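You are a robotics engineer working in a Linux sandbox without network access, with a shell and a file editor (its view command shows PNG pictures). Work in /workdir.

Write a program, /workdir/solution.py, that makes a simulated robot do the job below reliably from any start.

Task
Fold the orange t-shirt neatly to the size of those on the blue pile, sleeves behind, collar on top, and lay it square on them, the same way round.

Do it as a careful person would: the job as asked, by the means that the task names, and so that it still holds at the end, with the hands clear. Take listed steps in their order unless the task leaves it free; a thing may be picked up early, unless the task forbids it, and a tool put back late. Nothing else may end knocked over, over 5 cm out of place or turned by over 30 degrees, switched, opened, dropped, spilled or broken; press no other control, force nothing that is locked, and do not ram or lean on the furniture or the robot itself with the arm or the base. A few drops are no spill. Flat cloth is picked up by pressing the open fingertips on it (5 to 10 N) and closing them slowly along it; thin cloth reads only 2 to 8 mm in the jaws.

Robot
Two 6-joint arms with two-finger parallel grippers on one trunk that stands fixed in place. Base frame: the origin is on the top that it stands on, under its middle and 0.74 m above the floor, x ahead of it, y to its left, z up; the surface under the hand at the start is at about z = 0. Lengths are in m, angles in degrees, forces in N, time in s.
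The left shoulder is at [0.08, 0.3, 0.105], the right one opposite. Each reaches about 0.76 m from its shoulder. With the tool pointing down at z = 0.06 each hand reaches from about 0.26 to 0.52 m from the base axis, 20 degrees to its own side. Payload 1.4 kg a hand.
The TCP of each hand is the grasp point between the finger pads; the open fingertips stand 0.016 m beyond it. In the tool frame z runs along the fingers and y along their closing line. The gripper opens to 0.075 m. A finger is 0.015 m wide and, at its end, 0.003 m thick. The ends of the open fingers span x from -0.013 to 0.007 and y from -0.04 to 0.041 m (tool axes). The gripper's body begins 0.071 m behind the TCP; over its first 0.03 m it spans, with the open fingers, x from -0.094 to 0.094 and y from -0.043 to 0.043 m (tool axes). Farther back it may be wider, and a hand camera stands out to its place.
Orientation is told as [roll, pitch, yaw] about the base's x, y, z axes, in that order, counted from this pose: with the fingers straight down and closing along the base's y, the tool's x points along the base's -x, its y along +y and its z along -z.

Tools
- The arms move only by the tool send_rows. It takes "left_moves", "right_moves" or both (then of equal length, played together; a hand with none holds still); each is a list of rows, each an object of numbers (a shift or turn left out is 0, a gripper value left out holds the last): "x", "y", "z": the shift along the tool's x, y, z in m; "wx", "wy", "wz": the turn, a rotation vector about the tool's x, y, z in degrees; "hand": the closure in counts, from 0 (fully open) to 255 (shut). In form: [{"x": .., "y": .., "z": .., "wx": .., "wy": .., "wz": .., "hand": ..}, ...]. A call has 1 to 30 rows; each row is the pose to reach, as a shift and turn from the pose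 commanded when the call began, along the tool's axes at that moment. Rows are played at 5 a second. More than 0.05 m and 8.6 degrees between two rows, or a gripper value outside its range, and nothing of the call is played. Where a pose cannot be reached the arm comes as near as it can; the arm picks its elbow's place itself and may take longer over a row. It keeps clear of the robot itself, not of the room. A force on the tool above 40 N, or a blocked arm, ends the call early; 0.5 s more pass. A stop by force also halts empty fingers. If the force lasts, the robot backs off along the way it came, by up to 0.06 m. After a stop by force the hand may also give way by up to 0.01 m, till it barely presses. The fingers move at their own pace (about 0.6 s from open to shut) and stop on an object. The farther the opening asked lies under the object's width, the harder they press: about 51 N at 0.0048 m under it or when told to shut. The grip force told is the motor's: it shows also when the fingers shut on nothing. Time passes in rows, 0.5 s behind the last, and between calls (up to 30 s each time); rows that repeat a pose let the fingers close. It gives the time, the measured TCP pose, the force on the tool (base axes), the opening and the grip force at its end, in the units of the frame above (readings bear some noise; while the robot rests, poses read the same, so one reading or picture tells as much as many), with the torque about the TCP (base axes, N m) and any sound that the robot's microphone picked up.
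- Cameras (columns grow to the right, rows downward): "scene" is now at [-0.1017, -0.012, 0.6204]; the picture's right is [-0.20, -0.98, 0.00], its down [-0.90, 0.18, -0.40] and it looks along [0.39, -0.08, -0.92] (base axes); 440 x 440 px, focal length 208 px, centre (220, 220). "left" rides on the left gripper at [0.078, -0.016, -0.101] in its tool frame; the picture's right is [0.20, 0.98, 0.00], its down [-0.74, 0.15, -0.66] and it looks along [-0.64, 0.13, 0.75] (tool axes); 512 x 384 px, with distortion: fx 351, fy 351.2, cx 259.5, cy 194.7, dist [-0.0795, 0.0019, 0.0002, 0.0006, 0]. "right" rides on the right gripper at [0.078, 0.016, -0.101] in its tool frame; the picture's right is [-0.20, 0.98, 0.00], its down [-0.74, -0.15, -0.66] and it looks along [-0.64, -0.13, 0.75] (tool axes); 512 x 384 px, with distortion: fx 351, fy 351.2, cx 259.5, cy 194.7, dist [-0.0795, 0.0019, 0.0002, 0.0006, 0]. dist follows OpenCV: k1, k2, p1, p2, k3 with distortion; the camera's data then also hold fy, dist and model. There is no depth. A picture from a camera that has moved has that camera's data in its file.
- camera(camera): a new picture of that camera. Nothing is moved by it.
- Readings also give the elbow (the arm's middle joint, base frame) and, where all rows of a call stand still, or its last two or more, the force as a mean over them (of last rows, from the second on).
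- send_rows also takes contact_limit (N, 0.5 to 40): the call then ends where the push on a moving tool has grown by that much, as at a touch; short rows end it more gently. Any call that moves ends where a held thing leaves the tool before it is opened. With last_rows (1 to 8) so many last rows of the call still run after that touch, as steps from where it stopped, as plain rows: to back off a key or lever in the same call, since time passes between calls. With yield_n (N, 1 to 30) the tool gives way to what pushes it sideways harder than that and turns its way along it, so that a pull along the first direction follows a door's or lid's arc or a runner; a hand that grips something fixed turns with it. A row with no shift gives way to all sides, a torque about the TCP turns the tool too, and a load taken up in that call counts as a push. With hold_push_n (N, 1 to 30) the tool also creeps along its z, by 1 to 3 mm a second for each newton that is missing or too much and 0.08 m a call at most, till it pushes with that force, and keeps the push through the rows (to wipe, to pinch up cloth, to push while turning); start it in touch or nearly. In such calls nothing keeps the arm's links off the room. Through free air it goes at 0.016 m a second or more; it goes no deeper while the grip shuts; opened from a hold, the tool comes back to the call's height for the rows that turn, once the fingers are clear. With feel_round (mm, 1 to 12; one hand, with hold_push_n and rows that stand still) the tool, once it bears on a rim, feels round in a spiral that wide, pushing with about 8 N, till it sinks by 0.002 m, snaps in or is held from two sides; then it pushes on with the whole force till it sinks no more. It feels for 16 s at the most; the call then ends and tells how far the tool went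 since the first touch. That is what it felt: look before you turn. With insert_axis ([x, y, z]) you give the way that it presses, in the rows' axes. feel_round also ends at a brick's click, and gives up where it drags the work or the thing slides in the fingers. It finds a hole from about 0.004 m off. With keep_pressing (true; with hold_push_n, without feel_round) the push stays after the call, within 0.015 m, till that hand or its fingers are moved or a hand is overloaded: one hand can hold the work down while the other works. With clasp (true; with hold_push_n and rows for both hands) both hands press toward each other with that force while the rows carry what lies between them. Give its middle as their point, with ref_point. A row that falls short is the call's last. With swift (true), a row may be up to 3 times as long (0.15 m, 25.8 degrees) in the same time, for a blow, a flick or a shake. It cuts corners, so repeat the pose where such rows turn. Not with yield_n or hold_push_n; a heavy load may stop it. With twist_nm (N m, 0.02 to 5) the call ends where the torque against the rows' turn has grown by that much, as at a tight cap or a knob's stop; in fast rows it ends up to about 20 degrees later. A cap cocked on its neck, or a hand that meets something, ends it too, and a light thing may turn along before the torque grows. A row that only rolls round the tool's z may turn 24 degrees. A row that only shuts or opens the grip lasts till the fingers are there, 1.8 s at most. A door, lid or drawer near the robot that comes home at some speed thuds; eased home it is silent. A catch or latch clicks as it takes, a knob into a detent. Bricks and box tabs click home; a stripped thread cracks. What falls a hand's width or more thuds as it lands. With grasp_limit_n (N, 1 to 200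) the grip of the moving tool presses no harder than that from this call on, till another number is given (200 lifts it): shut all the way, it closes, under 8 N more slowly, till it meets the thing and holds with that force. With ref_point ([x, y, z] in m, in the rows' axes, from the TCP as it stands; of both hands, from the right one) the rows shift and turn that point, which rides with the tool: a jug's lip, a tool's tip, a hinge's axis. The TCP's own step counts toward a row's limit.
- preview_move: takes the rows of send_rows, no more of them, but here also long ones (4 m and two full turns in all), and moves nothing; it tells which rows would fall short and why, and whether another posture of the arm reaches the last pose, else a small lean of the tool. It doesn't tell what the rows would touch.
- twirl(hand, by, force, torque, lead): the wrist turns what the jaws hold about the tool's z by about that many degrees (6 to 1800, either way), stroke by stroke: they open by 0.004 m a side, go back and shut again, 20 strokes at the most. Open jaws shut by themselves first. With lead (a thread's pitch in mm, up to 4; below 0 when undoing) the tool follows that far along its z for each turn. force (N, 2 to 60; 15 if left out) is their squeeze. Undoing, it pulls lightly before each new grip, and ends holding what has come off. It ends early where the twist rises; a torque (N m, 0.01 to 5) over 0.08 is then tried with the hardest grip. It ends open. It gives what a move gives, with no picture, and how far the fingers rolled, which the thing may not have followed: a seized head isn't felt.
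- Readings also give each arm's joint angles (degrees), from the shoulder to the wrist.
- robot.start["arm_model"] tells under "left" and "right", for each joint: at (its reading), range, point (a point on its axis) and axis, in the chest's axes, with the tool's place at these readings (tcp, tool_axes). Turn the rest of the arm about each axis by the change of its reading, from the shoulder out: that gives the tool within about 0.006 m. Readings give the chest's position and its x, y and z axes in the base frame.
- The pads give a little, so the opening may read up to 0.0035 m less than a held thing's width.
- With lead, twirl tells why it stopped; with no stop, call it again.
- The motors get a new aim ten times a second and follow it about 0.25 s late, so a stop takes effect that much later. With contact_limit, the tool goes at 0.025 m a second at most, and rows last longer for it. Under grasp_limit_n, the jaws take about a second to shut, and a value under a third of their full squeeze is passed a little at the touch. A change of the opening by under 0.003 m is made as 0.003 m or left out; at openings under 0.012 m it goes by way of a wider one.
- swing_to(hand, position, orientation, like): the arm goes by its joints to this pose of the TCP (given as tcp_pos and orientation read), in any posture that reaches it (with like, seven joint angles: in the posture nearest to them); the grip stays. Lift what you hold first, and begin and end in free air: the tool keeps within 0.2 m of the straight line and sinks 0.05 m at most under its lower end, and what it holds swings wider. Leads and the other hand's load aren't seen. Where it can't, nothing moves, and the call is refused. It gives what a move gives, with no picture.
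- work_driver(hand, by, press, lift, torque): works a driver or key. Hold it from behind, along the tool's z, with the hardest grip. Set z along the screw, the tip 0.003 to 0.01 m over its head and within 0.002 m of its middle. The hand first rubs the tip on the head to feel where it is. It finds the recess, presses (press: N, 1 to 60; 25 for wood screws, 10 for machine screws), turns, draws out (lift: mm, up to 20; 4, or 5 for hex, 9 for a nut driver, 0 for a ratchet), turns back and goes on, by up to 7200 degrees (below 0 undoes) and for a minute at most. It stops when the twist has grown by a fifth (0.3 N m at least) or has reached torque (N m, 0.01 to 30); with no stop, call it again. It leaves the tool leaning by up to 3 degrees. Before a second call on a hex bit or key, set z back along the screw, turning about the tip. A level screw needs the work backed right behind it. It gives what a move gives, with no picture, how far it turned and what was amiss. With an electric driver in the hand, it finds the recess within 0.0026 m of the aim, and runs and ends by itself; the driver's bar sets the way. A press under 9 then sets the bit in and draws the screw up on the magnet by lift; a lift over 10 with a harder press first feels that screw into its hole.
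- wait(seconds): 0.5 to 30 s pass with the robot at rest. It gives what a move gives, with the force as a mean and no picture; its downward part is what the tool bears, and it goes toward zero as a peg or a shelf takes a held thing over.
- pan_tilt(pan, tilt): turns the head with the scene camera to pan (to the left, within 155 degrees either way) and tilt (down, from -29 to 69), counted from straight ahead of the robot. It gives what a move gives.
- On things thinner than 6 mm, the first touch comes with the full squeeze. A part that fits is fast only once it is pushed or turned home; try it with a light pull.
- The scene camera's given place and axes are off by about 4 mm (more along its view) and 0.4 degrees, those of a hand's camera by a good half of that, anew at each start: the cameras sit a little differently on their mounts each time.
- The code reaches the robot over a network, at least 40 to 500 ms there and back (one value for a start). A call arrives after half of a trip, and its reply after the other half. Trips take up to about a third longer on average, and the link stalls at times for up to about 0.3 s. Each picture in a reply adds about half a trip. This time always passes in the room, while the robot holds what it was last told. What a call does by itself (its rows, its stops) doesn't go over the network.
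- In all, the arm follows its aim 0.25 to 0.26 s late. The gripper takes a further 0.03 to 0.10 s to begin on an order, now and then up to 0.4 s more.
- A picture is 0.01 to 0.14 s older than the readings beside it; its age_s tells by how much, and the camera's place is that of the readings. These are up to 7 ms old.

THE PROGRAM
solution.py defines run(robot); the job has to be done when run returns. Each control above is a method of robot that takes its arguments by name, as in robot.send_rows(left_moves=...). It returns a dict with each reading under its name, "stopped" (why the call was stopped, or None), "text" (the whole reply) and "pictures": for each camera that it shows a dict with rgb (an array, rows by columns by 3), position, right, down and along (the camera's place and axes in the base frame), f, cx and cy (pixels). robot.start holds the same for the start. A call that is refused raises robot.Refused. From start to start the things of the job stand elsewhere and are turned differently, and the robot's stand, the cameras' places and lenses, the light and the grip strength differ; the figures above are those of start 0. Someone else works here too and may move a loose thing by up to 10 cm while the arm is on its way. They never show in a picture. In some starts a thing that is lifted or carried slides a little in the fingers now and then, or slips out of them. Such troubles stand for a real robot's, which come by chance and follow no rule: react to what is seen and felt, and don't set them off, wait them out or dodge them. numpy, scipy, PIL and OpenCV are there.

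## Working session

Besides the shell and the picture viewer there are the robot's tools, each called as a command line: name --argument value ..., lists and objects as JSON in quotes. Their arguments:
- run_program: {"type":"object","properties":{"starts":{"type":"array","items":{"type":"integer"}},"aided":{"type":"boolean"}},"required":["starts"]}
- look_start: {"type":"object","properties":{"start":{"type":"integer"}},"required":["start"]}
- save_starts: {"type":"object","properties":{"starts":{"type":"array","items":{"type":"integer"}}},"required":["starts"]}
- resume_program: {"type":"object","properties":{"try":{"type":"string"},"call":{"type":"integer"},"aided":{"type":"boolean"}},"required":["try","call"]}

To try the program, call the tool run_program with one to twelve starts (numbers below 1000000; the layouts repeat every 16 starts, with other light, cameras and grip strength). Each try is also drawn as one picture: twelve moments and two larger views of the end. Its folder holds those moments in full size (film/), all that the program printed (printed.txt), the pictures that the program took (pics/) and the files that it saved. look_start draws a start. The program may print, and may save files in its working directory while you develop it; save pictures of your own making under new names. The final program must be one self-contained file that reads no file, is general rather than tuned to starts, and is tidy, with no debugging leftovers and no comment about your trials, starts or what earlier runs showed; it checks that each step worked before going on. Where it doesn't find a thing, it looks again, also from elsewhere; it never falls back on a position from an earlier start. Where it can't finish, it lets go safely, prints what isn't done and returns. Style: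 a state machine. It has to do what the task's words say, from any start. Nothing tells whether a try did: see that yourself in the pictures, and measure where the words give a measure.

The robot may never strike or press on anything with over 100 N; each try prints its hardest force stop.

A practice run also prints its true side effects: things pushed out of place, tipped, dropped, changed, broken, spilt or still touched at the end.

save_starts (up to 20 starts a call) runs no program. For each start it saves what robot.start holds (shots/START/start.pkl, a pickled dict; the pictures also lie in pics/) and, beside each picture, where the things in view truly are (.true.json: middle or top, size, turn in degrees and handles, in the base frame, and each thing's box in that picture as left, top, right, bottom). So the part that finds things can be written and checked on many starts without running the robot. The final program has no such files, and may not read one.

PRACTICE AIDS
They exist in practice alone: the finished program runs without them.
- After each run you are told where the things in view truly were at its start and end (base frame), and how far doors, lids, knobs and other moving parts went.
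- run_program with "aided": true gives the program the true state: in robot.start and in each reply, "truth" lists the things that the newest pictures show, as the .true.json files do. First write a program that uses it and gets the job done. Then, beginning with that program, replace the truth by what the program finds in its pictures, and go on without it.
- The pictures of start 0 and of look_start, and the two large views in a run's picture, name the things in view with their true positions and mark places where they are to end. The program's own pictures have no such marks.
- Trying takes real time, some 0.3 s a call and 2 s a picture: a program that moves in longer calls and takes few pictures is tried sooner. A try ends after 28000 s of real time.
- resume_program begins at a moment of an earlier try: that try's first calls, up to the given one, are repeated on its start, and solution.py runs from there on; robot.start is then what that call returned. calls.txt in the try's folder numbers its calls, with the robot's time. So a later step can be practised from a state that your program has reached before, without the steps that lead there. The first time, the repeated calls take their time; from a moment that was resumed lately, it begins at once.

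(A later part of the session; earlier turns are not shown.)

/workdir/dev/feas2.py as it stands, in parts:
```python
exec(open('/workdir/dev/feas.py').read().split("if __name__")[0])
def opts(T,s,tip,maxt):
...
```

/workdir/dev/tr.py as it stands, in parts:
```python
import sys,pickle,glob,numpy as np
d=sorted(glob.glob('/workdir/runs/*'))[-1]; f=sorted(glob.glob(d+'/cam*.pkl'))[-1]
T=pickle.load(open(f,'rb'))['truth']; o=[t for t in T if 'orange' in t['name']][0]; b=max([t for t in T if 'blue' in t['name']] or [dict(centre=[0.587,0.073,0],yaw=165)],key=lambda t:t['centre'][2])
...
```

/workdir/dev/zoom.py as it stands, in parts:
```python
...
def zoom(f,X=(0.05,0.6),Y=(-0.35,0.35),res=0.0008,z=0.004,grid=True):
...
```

View /tmp/a.png

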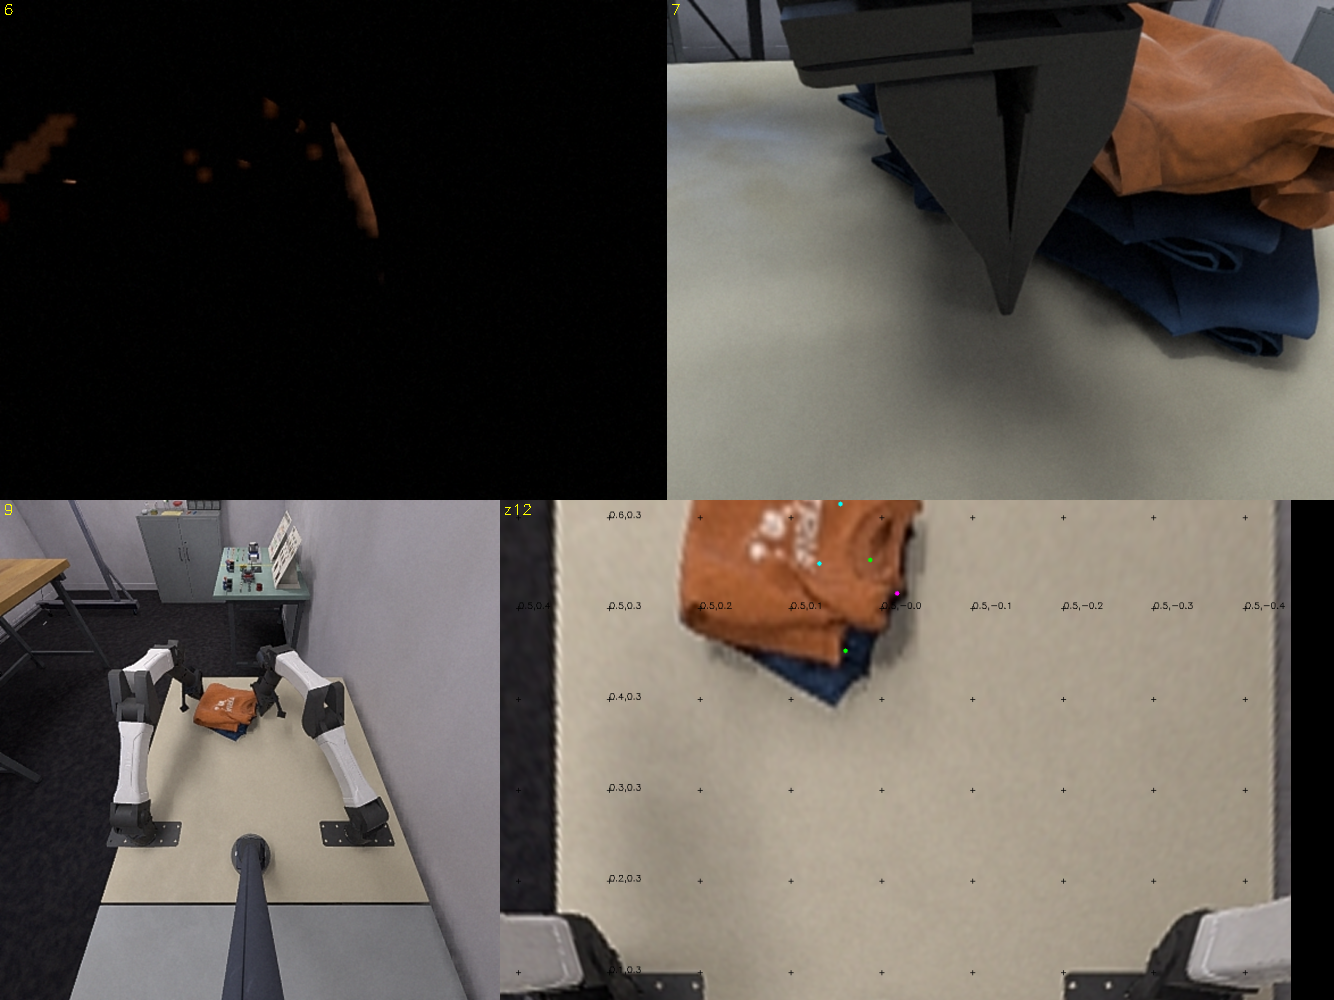

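```bash
cd /workdir && for f in 14 15 16 17 18 19 20 21 22 23 24 25 26; do echo "=== exp$f"; grep -vE "except|EXC|try:|^def run|resync" dev/exp$f.py | cut -c1-200 | sed 's/^ *//' | grep -E "pinch|P=|held=|go\(|slide|choose" | cut -c1-170 | head -9; done; for d in runs/0{39..57}*; do echo $d $(head -c 0 $d/calls.txt) $(tail -n1 $d/calls.txt | cut -c1-14); done | tr '\n' ';'
```

```text
=== exp14
P=Oblong(c,a,L,W); corner=P.point(HOLD[0]*L/2,HOLD[1]*W/2); d=unit(corner-c)
held=corner-d*0.04
F=choose2(H,{'left':(held+d*0.02,-d)},slack=10,lean=np.radians(12))['left']
pinch5(H,{'left':(held,-d,F)},op=0.055,z=-0.004,cams=False)
def go(pts): H.follow({'left':[(at(T+e*s,z),G,None) for s,z in pts]},step=0.03)
go([(-0.02,D+0.075)]); robot.wait(seconds=1.0)
go([(0.0,D+0.055),(0.05,D+0.03),(0.5*D+0.02,0.5*D+0.075)])
go([(D-0.015,0.095),(D,0.06)])
let_go(H,['left'],0.025)
=== exp15
P=Oblong(c,a,L,W); d=a*EDGE[0]+left_of(a)*EDGE[1]; e=pile.axis*EDGE[0]+left_of(pile.axis)*EDGE[1]
held={s:c+d*(depth/2-0.04)+left_of(d)*sg[s]*off[s] for s in SIDES}
F=choose2(H,{s:(held[s]+d*0.02,-d) for s in SIDES},slack=20,lean=np.radians(10))
pinch5(H,{s:(held[s],-d,F[s]) for s in SIDES},op=0.055,z=-0.004,cams=True)
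def go(pts): H.follow({s:[(at(T+e*q+left_of(e)*sg[s]*(off[s]+0.004),z),R@F[s],None) for q,z in pts] for s in SIDES},step=0.03)
go([(-0.01,D+0.04),(0.045,D+0.045)])
go([(0.5*D+0.03,0.5*D+0.075),(D-0.01,0.09),(D,0.06)])
let_go(H,SIDES,0.025)
=== exp16
=== exp17
held={s:c+d*(L/2-0.04)+left_of(d)*sg[s]*off for s in SIDES}
F=choose2(H,{s:(held[s]-inw[s]*0.025,inw[s]) for s in SIDES},slack=10,lean=np.radians(8))
pinch5(H,{s:(held[s],inw[s],F[s]) for s in SIDES},op=0.055,z=-0.004,cams=True)
def go(pts): H.follow({s:[(at(T+e*q+left_of(e)*sg[s]*(off+0.006),z-0.042),F[s],None) for q,z in pts] for s in SIDES},step=0.03)
go([(-0.02,D+0.085),(-0.02,D+0.085)]); robot.camera(camera="scene"); robot.camera(camera='left')
go([(0.0,D+0.06),(0.05,D+0.035),(0.5*D+0.03,0.5*D+0.07),(D-0.01,0.085),(D,0.06)])
let_go(H,SIDES,0.025)
=== exp18
F=choose2(H,{s:(corner[s]+(a-l*sg[s])*0.01,unit(a-l*sg[s])) for s in SIDES},slack=40,lean=np.radians(5))
held={s:corner[s]+(a-l*sg[s])*0.012+inw[s]*0.016 for s in SIDES}
pinch5(H,{s:(held[s],inw[s],F[s]) for s in SIDES},op=0.042,z=-0.005,cams=True)
let_go(H,SIDES,0.025)
=== exp19
held={s:c-a*(L/2-0.026)+l*sg[s]*(W/2-0.02) for s in SIDES}
F=choose2(H,{s:(held[s]-a*0.02,a) for s in SIDES},slack=20,lean=np.radians(5))
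real=pinch6(H,{s:(held[s],a,F[s]) for s in SIDES},orange_patch(v),0.004,op=0.045,z=-0.005,cams=True)
def go(pts,**k): H.follow({s:[(at(held[s]+(real[s]-held[s])*(1-max(0,d)/0.4)+a*d+l*sg[s]*0.003,z),None,None) for d,z in pts] for s in SIDES},**k)
go([(0.0,0.06),(0.0,0.16),(0.03,0.17)],step=0.035)
go([(d-0.14,0.16),(d-0.04,0.08),(d,0.03)],step=0.035)
let_go(H,SIDES,0.025)
=== exp20
slide(H,{'right':c},c,A([0.30,-0.01]),np.radians(10),z=0.002)
held={s:c+a*(L/2-0.022-0.05)+l*sg[s]*off for s in SIDES}
F=choose2(H,{s:(held[s]+a*0.03,-a) for s in SIDES},slack=10,lean=np.radians(7))
real=pinch6(H,{s:(held[s],-a,F[s]) for s in SIDES},orange_patch(v),0.01,op=0.07,z=-0.003,cams=True)
def go(pts): H.follow({s:[(at(T+e*q+A([0,1.])*sg[s]*(off+0.005)+real[s]-held[s],z-0.042),F[s],None) for q,z in pts] for s in SIDES},step=0.03)
go([(-0.02,D+0.08),(-0.02,D+0.08)]); robot.camera(camera="scene"); robot.camera(camera='left')
go([(0.0,D+0.055),(0.05,D+0.03),(0.5*D+0.03,0.5*D+0.07),(D-0.01,0.085),(D,0.06)])
=== exp21
=== exp22
P={s:top-a*0.06+l*sg[s]*0.07 for s in SIDES}
F=choose2(H,{s:(P[s]+a*0.012,-a) for s in SIDES},slack=20,lean=np.radians(5))
real=pinch6(H,{s:(P[s],-a,F[s]) for s in SIDES},orange_patch(v),0.005,op=0.05,z=-0.005)
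def go(pts,**k): H.follow({s:[(A([x,-0.06+sg[s]*0.074,z]),turned([0,-1,0],np.radians(p))@F[s],None) for x,z,p in pts] for s in SIDES},**k)
go([(0.3,0.43,30),(0.27,0.43,30),(0.27,0.43,30)],step=0.035)
go([(0.28,0.395,30),(0.31,0.37,30),(0.38,0.29,20),(0.48,0.2,20)],step=0.035)
go([(0.42,0.17,10),(0.32,0.08,0),(0.28,0.025,0)],step=0.035)
let_go(H,SIDES,0.025)
=== exp23
held={s:c+a*(L/2-0.055)+l*sg[s]*off for s in SIDES}
F=choose2(H,{s:(held[s]+a*0.03,-a) for s in SIDES},slack=10,lean=np.radians(10))
real=pinch6(H,{s:(held[s],-a,F[s]) for s in SIDES},orange_patch(v),0.008,op=0.072,z=-0.004,cams=True)
def go(pts): H.follow({s:[(at(T+e*q+A([0,1.])*sg[s]*(off+0.004)+real[s]-held[s],z-0.042),F[s],None) for q,z in pts] for s in SIDES},step=0.03)
go([(-0.0,D+0.08),(-0.0,D+0.08)]); robot.camera(camera="scene")
go([(0.0,D+0.055),(0.05,D+0.03),(0.5*D+0.03,0.5*D+0.07),(D-0.01,0.085),(D,0.06)])
let_go(H,SIDES,0.035)
=== exp24
held={s:c-a*(L/2-0.024)+l*sg[s]*off for s in SIDES}
F=choose2(H,{s:(held[s]-a*0.02,a) for s in SIDES},slack=20,lean=np.radians(5))
real=pinch6(H,{s:(held[s],a,F[s]) for s in SIDES},orange_patch(v),0.004,op=0.042,z=-0.004)
F=choose2(H,{s:(spot[s]+a*0.02,-a) for s in SIDES},slack=10,lean=np.radians(3),keep=True)
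=== exp25
P={};F={};ok=np.ones(n,bool)
=== exp26
def go(pts): H.follow({s:[(at(T+e*q+A([0,1.])*sg[s]*off,z-0.042),R@F[s],None) for q,z in pts] for s in SIDES},step=0.03)
go([(-0.0,D+0.08),(-0.0,D+0.08)]); robot.camera(camera="scene")
go([(0.0,D+0.055),(0.05,D+0.03),(0.5*D+0.03,0.5*D+0.07),(D-0.01,0.085),(D,0.06)])
runs/039_start11 147 210.5 s ca;runs/040_start11 170 231.8 s ca;runs/041_start11 157 223.2 s se;runs/042_start11 172 233.8 s ca;runs/043_start11 158 220.5 s ca;runs/044_start11 154 217.8 s se;runs/045_start11 170 237.5 s ca;runs/046_start11 173 236.9 s ca;runs/047_start11 149 212.6 s se;runs/048_start11 156 217.1 s se;runs/049_start11 169 231.3 s ca;runs/050_start11 121 169.7 s ca;runs/051_start11 143 199.3 s ca;runs/052_start11 150 202.8 s ca;runs/053_start11 180 233.6 s ca;runs/054_start11 184 236.8 s ca;runs/055_start11 148 208.6 s ca;runs/056_start11 159 219.5 s se;runs/057_start11 131 186.9 s se;
```

```bash
cd /workdir && cat > dev/lasts.py <<'E'
import sys,glob
sys.path.insert(0,'/workdir/dev')
from zoom import *
ims=[]
for r in sys.argv[1:]:
    d=glob.glob(f'runs/{r}*')[0]; fs=sorted(glob.glob(d+'/cam*.pkl'))
    if not fs: continue
    p=pickle.load(open(fs[-1],'rb'))['pic']; im=p['rgb'][...,::-1]
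    if 'dist' in p: im=im[::-1,::-1]
    else: im=im[100:325,70:370]
    im=cv2.resize(im,(300,225),interpolation=cv2.INTER_AREA); cv2.putText(im,r,(3,14),0,0.5,(0,255,255),1); ims.append(im)
ims+=[ims[0]*0]*(-len(ims)%6)
cv2.imwrite('/tmp/a.png',np.vstack([np.hstack(ims[i:i+6]) for i in range(0,len(ims),6)]))
E
python3 dev/lasts.py $(seq -f %03g 34 57)
```

```text
(no output)
```

View /tmp/a.png

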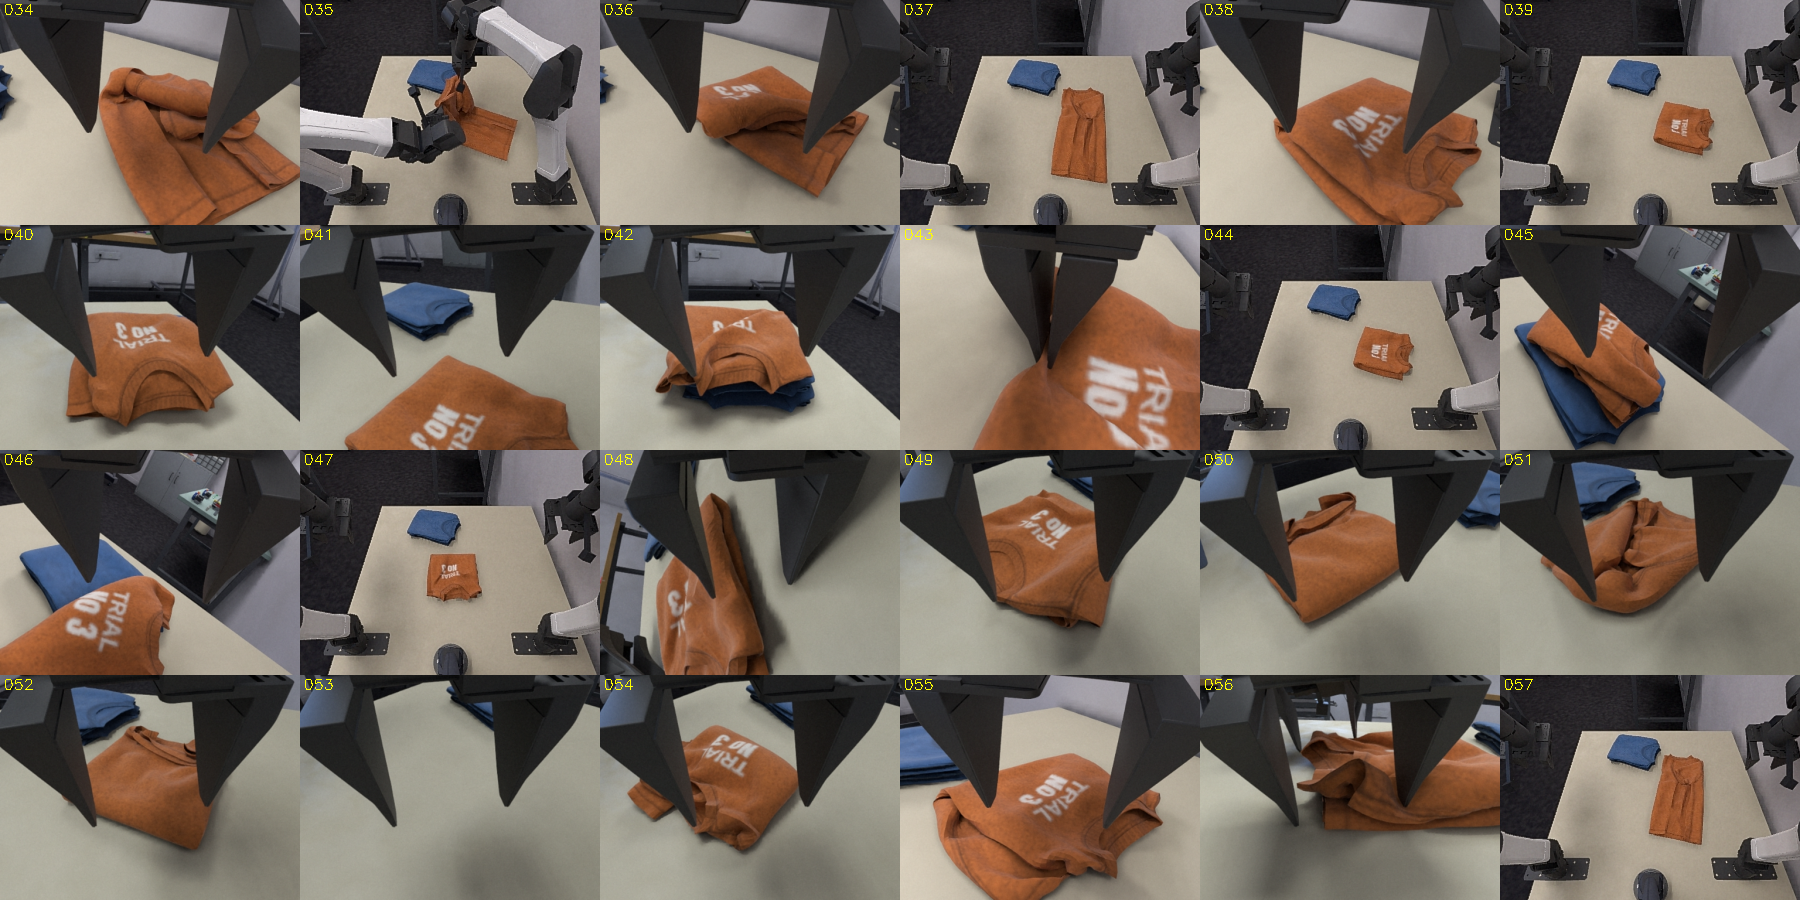

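```bash
cd /workdir && for r in 019 020 021 022 023 024 025 026 027 028 029 030 031 032 033; do echo -n "$r: "; grep "camera.*scene" runs/$r*/log.txt | sed -E 's/^ *([0-9]+) camera.* open ([0-9.]+) .*/\1(\2)/' | tr '\n' ' '; echo; done; ls runs/005_start4 runs/005_start4/pics | head -40
```

```text
019: 10(0.15) 14(0.8) 
020: 10(0.18) 
021: 10(0.13) 14(0.26) 
022: 
023: 6(0.16) 10(0.13) 14(0.13) 
024: 8(0.78) 
025: 14(0.18) 18(0.72) 
026: 16(0.54) 
027: 
028: 9(0.35) 14(0.3) 
029: 5(0.47) 11(0.45) 
030: 8(0.45) 
031: 5(0.3) 9(0.53) 
032: 13(0.19) 17(0.37) 
033: 8(0.51) 
runs/005_start4:
calls.txt
cam004.pkl
cam010.pkl
cam014.pkl
cam021.pkl
cam025.pkl
cam032.pkl
cam036.pkl
cam043.pkl
cam047.pkl
film
film.png
log.txt
pics
printed.txt
solution.py
t004_heap.jpg
t014_line.jpg
t025_line.jpg
t036_line.jpg
t047_diag.jpg

runs/005_start4/pics:
000_left.json
000_left.png
000_right.json
000_right.png
000_scene.json
000_scene.png
004_scene.json
004_scene.png
012_scene.json
012_scene.png
017_scene.json
017_scene.png
026_scene.json
026_scene.png
031_scene.json
031_scene.pnggrep: runs/027*/log.txt: No such file or directory
```

```bash
cd /workdir && python3 - <<'E'
import sys,glob
sys.path.insert(0,'/workdir/dev')
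from zoom import *
fs=[glob.glob(f'runs/{r}*/cam{n:03d}.pkl')[0] for r,n in (('019',14),('024',8),('025',18),('026',16),('031',9),('033',8))]
ims=[zoom(f,X=(0.05,0.65),Y=(-0.45,0.25),res=0.0012) for f in fs]
for f in fs:
    t=[t for t in pickle.load(open(f,'rb'))['truth'] if 'own_corners' in t][0]; print(f,t['own_corners'],t['neck'])
cv2.imwrite('/tmp/a.png',np.vstack([np.hstack(ims[i:i+3]) for i in (0,3)]))
E
for r in 019 024 026 033; do echo == $r; sed -n '/^def run/,$p' runs/$r*/solution.py | cut -c1-220; done
```

```text
runs/019_start11/cam014.pkl [[0.195, -0.377, 0.011], [0.428, -0.373, 0.002], [0.516, -0.052, 0.001], [0.282, -0.062, 0.005]] [0.269, 0.031, 0.002]
runs/024_start11/cam008.pkl [[0.213, -0.128, 0.012], [0.44, -0.113, 0.002], [0.487, 0.206, 0.001], [0.286, 0.193, 0.008]] [0.278, 0.292, 0.002]
runs/025_start11/cam018.pkl [[0.397, -0.2, 0.002], [0.215, -0.197, 0.007], [0.318, 0.14, 0.006], [0.446, 0.108, 0.001]] [0.245, 0.216, 0.002]
runs/026_start11/cam016.pkl [[0.319, -0.207, 0.011], [0.223, -0.2, 0.007], [0.324, 0.137, 0.005], [0.264, 0.103, 0.031]] [0.252, 0.213, 0.002]
runs/031_start11/cam009.pkl [[0.32, -0.193, 0.002], [0.405, -0.192, 0.005], [0.306, 0.145, 0.02], [0.274, 0.128, 0.001]] [0.35, 0.221, 0.002]
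runs/033_start11/cam008.pkl [[0.097, -0.176, 0.017], [0.096, -0.086, 0.007], [0.433, -0.153, 0.006], [0.4, -0.064, 0.023]] [0.494, -0.063, 0.004]
== 019
def run(robot):
    robot,H=resync_here(robot)
    try:
        n=direction(np.radians(215)); e=A([0.411,0.072])
        F=choose2(H,{'left':(e,heading(n))},10)
        pinch2(H,{'left':(e,n,F['left'])},bite=0.028)
        yaw=heading(F['left'][:2,1])-np.pi/2+np.radians(45); robot.note(np.degrees(yaw))
        Y={'left':0.0,'right':-0.36}; fr={'left':(tool_frame(yaw,0.),A([0,0,0])),'right':(tool_frame(0.9,0.),A([-0.0,0,0.03]))}
        H.follow({s:[(at(H.tip(s),0.1),None,None)] for s in SIDES})
        rail(H,Y,fr,[(0.42,0.41,60)])
        rail(H,Y,fr,[(0.42,z,60) for z in (0.31,0.41,0.31,0.41,0.41)],step=0.14,swift=True)
        robot.camera(camera='scene')
        rail(H,Y,fr,[(0.56,0.37,65),(0.54,0.33,60),(0.28,0.08,10),(0.2,0.02,0),(0.19,0.005,-10)])
        let_go(H,SIDES,0.02)
        park(H); look(H)
    except Exception as e:
        robot.note('EXC',traceback.format_exc()); print('EXC',e)
== 024
def run(robot):
    robot,H=resync_here(robot)
    try:
        Y={'left':0.265,'right':-0.1}
        fr={s:(turned([0,-1,0],np.radians(-60))@H.aim[s][1],A([0,0,0.03 if s=='right' else 0])) for s in SIDES}
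        rail(H,Y,fr,[(0.42,0.41,60)])
        rail(H,Y,fr,[(0.54,0.37,65),(0.52,0.33,60),(0.28,0.08,10),(0.215,0.02,0),(0.205,0.005,-10)])
        let_go(H,SIDES,0.02)
        park(H); look(H)
    except Exception as e:
        robot.note('EXC',traceback.format_exc()); print('EXC',e)
== 026
def run(robot):
    robot,H=resync(robot)
    try:
        n=A([-1.,0]); xf=0.342
        F={'left':tool_frame(-np.pi/2,0.),'right':tool_frame(np.pi/2,0.)}
        E={'left':A([0.466,0.097]),'right':A([0.41,-0.19])}
        G={s:(E[s]+n*0.024,n,F[s]) for s in SIDES}
        pinch4(H,G,op=0.036,cams=True)
        path={}
        for s in SIDES:
            p=H.tip(s)[:2]; r=p[0]-xf-0.004; pe={'left':0,'right':30}[s]
            path[s]=[(A([p[0]-r*(1-np.cos(a)),p[1],0.012+0.8*r*np.sin(a)]),turned([0,-1,0],np.radians(pe)*a/np.pi)@F[s],None) for a in np.radians([30,60,90,120,150,180])]
        H.follow(path,step=0.03)
        for s in SIDES: robot.camera(camera=s)
        let_go(H,SIDES,0.02)
        park(H); look(H)
    except Exception as e:
        robot.note('EXC',traceback.format_exc()); print('EXC',e)
== 033
def run(robot):
    robot,H=resync(robot)
    try:
        c=A([0.267,0.005])
        slide(H,{'left':c+[0,0.115],'right':c-[0,0.115]},c,A([0.285,-0.105]),-np.pi/2)
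        park(H); look(H)
    except Exception as e:
        robot.note('EXC',traceback.format_exc()); print('EXC',e)
```

View /tmp/a.png

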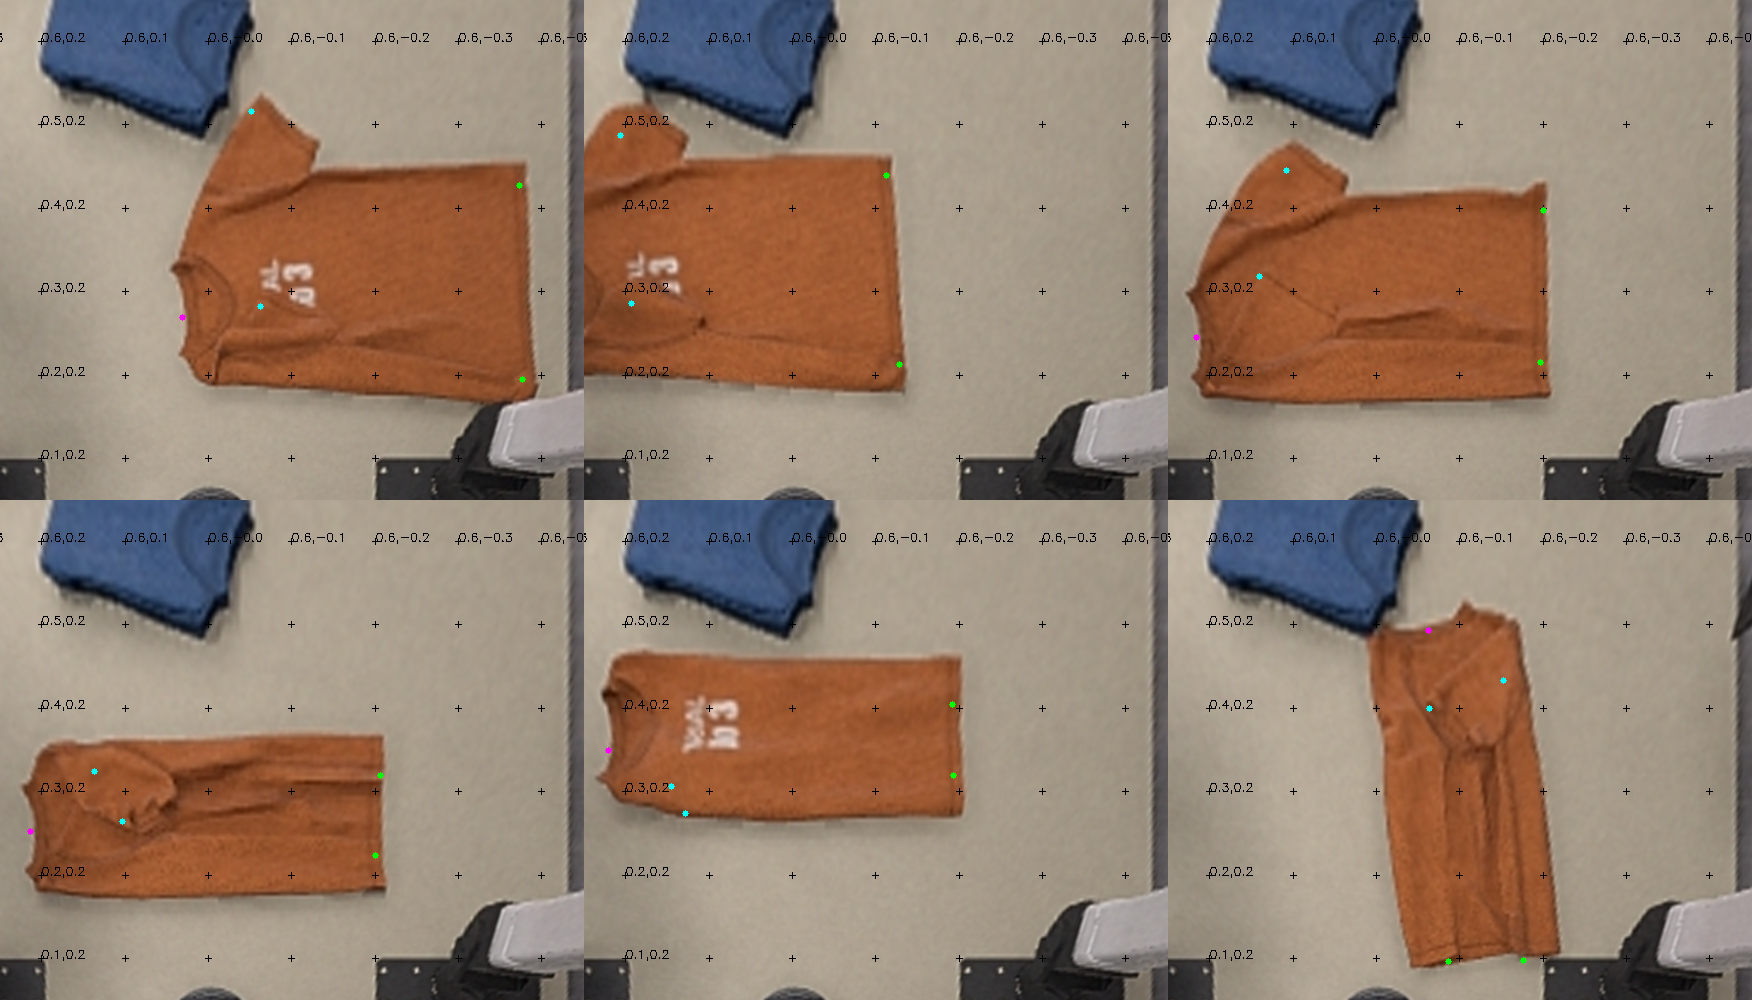

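```bash
cd /workdir && for r in 025 028 029 030 031 032; do echo == $r $(ls runs/$r*/ | head -0) $(grep -c . runs/$r*/calls.txt); sed -n '/^def run/,$p' runs/$r*/solution.py | grep -vE "except|EXC|try:|^def run|resync" | cut -c9-220; done; python3 - <<'E'
import sys,glob
sys.path.insert(0,'/workdir/dev')
from zoom import *
ims=[]
for r,n in (('028',9),('028',14),('029',5),('029',11),('030',8),('031',5),('032',13),('032',17)):
    p=pickle.load(open(glob.glob(f'runs/{r}*/cam{n:03d}.pkl')[0],'rb'))['pic']; im=p['rgb'][60:330,90:360,::-1]
    im=cv2.resize(im,(420,420)); cv2.putText(im,f'{r} {n}',(3,14),0,0.5,(0,255,255),1); ims.append(im)
cv2.imwrite('/tmp/a.png',np.vstack([np.hstack(ims[i:i+4]) for i in (0,4)]))
E
```

```text
== 025 86
F={'left':tool_frame(-np.pi/2,0.),'right':tool_frame(np.pi/2,0.)}
pinch4(H,{'left':(A([0.373,0.265]),None,F['left']),'right':(A([0.385,-0.103]),None,F['right'])},cams=True)
Y={'left':0.186,'right':-0.186}; fr={s:(F[s],A([0,0,0])) for s in SIDES}
H.follow({s:[(at(H.tip(s),0.1),None,None)] for s in SIDES})
rail(H,Y,fr,[(0.42,0.39,60)])
rail(H,Y,fr,[(0.42,z,60) for z in (0.29,0.39,0.29,0.39,0.39)],step=0.14,swift=True)
robot.camera(camera='scene')
rail(H,Y,fr,[(0.5,0.35,65),(0.48,0.31,60),(0.24,0.08,10),(0.18,0.02,0),(0.17,0.005,-10)])
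let_go(H,SIDES,0.02)
park(H); look(H)
== 028 118
n=A([0,1.]); s='right'
F=tool_frame(0.,0.)
pinch4(H,{s:(A([0.27,-0.207])+n*0.025,n,F)},op=0.038)
p=H.tip(s)[:2]; q=A([0.268,0.175])
H.follow({s:[(at(p+(q-p)*t,z),None,None) for t,z in ((0.05,0.05),(0.25,0.12),(0.5,0.155))]},step=0.04)
robot.camera(camera='scene'); robot.camera(camera='left')
H.follow({s:[(at(p+(q-p)*t,z),None,None) for t,z in ((0.75,0.12),(0.93,0.06),(1,0.03))]},step=0.04)
let_go(H,[s],0.02)
park(H); look(H); peek(H,'left',A([0.27,0.11,0.02]),dist=0.3,elev=35)
== 029 93
F={'left':tool_frame(-np.pi/2,0.),'right':tool_frame(np.pi/2,0.)}
Y={'left':0.189,'right':-0.189}; fr={s:(F[s],A([0,0,0])) for s in SIDES}
rail(H,Y,fr,[(0.42,0.35,60),(0.40,0.31,55),(0.225,0.135,15)],step=0.04)
robot.camera(camera='scene')
rail(H,Y,fr,[(0.265,0.16,15),(0.30,0.145,10),(0.38,0.07,-10),(0.42,0.03,-20),(0.43,0.015,-25)],step=0.03)
for s in SIDES: robot.camera(camera=s)
let_go(H,SIDES,0.02)
park(H); look(H)
== 030 90
F={'left':tool_frame(-np.pi/2,0.),'right':tool_frame(np.pi/2,0.)}
Y={'left':0.189,'right':-0.189}; fr={s:(F[s],A([0,0,0])) for s in SIDES}
rail(H,Y,fr,[(0.39,0.35,60),(0.37,0.31,55),(0.235,0.175,20)],step=0.04)
rail(H,Y,fr,[(0.27,0.16,15),(0.36,0.07,-10),(0.40,0.03,-20),(0.41,0.015,-25)],step=0.03)
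let_go(H,SIDES,0.02)
park(H); look(H)
== 031 91
F={'left':tool_frame(-np.pi/2,0.),'right':tool_frame(np.pi/2,0.)}
Y={'left':0.189,'right':-0.189}; fr={s:(F[s],A([0,0,0])) for s in SIDES}
rail(H,Y,fr,[(0.34,0.37,60),(0.32,0.33,55),(0.3,0.27,45),(0.23,0.17,20)],step=0.03)
robot.camera(camera='scene')
xe=min(robot.tee()['own_corners'][:2],key=lambda c:c[2])[0]+0.015; x=xe+0.11; robot.note('edge',xe)
rail(H,Y,fr,[(x-0.175,0.18,20),(x-0.14,0.16,15),(x-0.05,0.07,-10),(x-0.01,0.03,-20),(x,0.015,-25)],step=0.03)
let_go(H,SIDES,0.02)
park(H); look(H)
== 032 110
F={'left':tool_frame(np.pi/2,-0.35),'right':tool_frame(np.pi/2,0.35)}
y=0.01
G={'left':(A([0.447-0.024,y]),A([-1.,0]),F['left']),'right':(A([0.257+0.024,y]),A([1.,0]),F['right'])}
pinch4(H,G,op=0.04,cams=True)
X={'left':0.40,'right':0.40-0.15}
def go(pts,**k): H.follow({s:[(A([X[s],y,z]),F[s],None) for y,z in pts] for s in SIDES},**k)
go([(0.01,0.1),(0.05,0.27)])
robot.camera(camera='scene')
go([(0.11,0.26),(0.1,0.225),(-0.06,0.05),(-0.1,0.018)],step=0.035)
let_go(H,SIDES,0.025)
park(H); look(H); peek(H,'left',A([0.33,0.0,0.02]),dist=0.3,elev=35)
```

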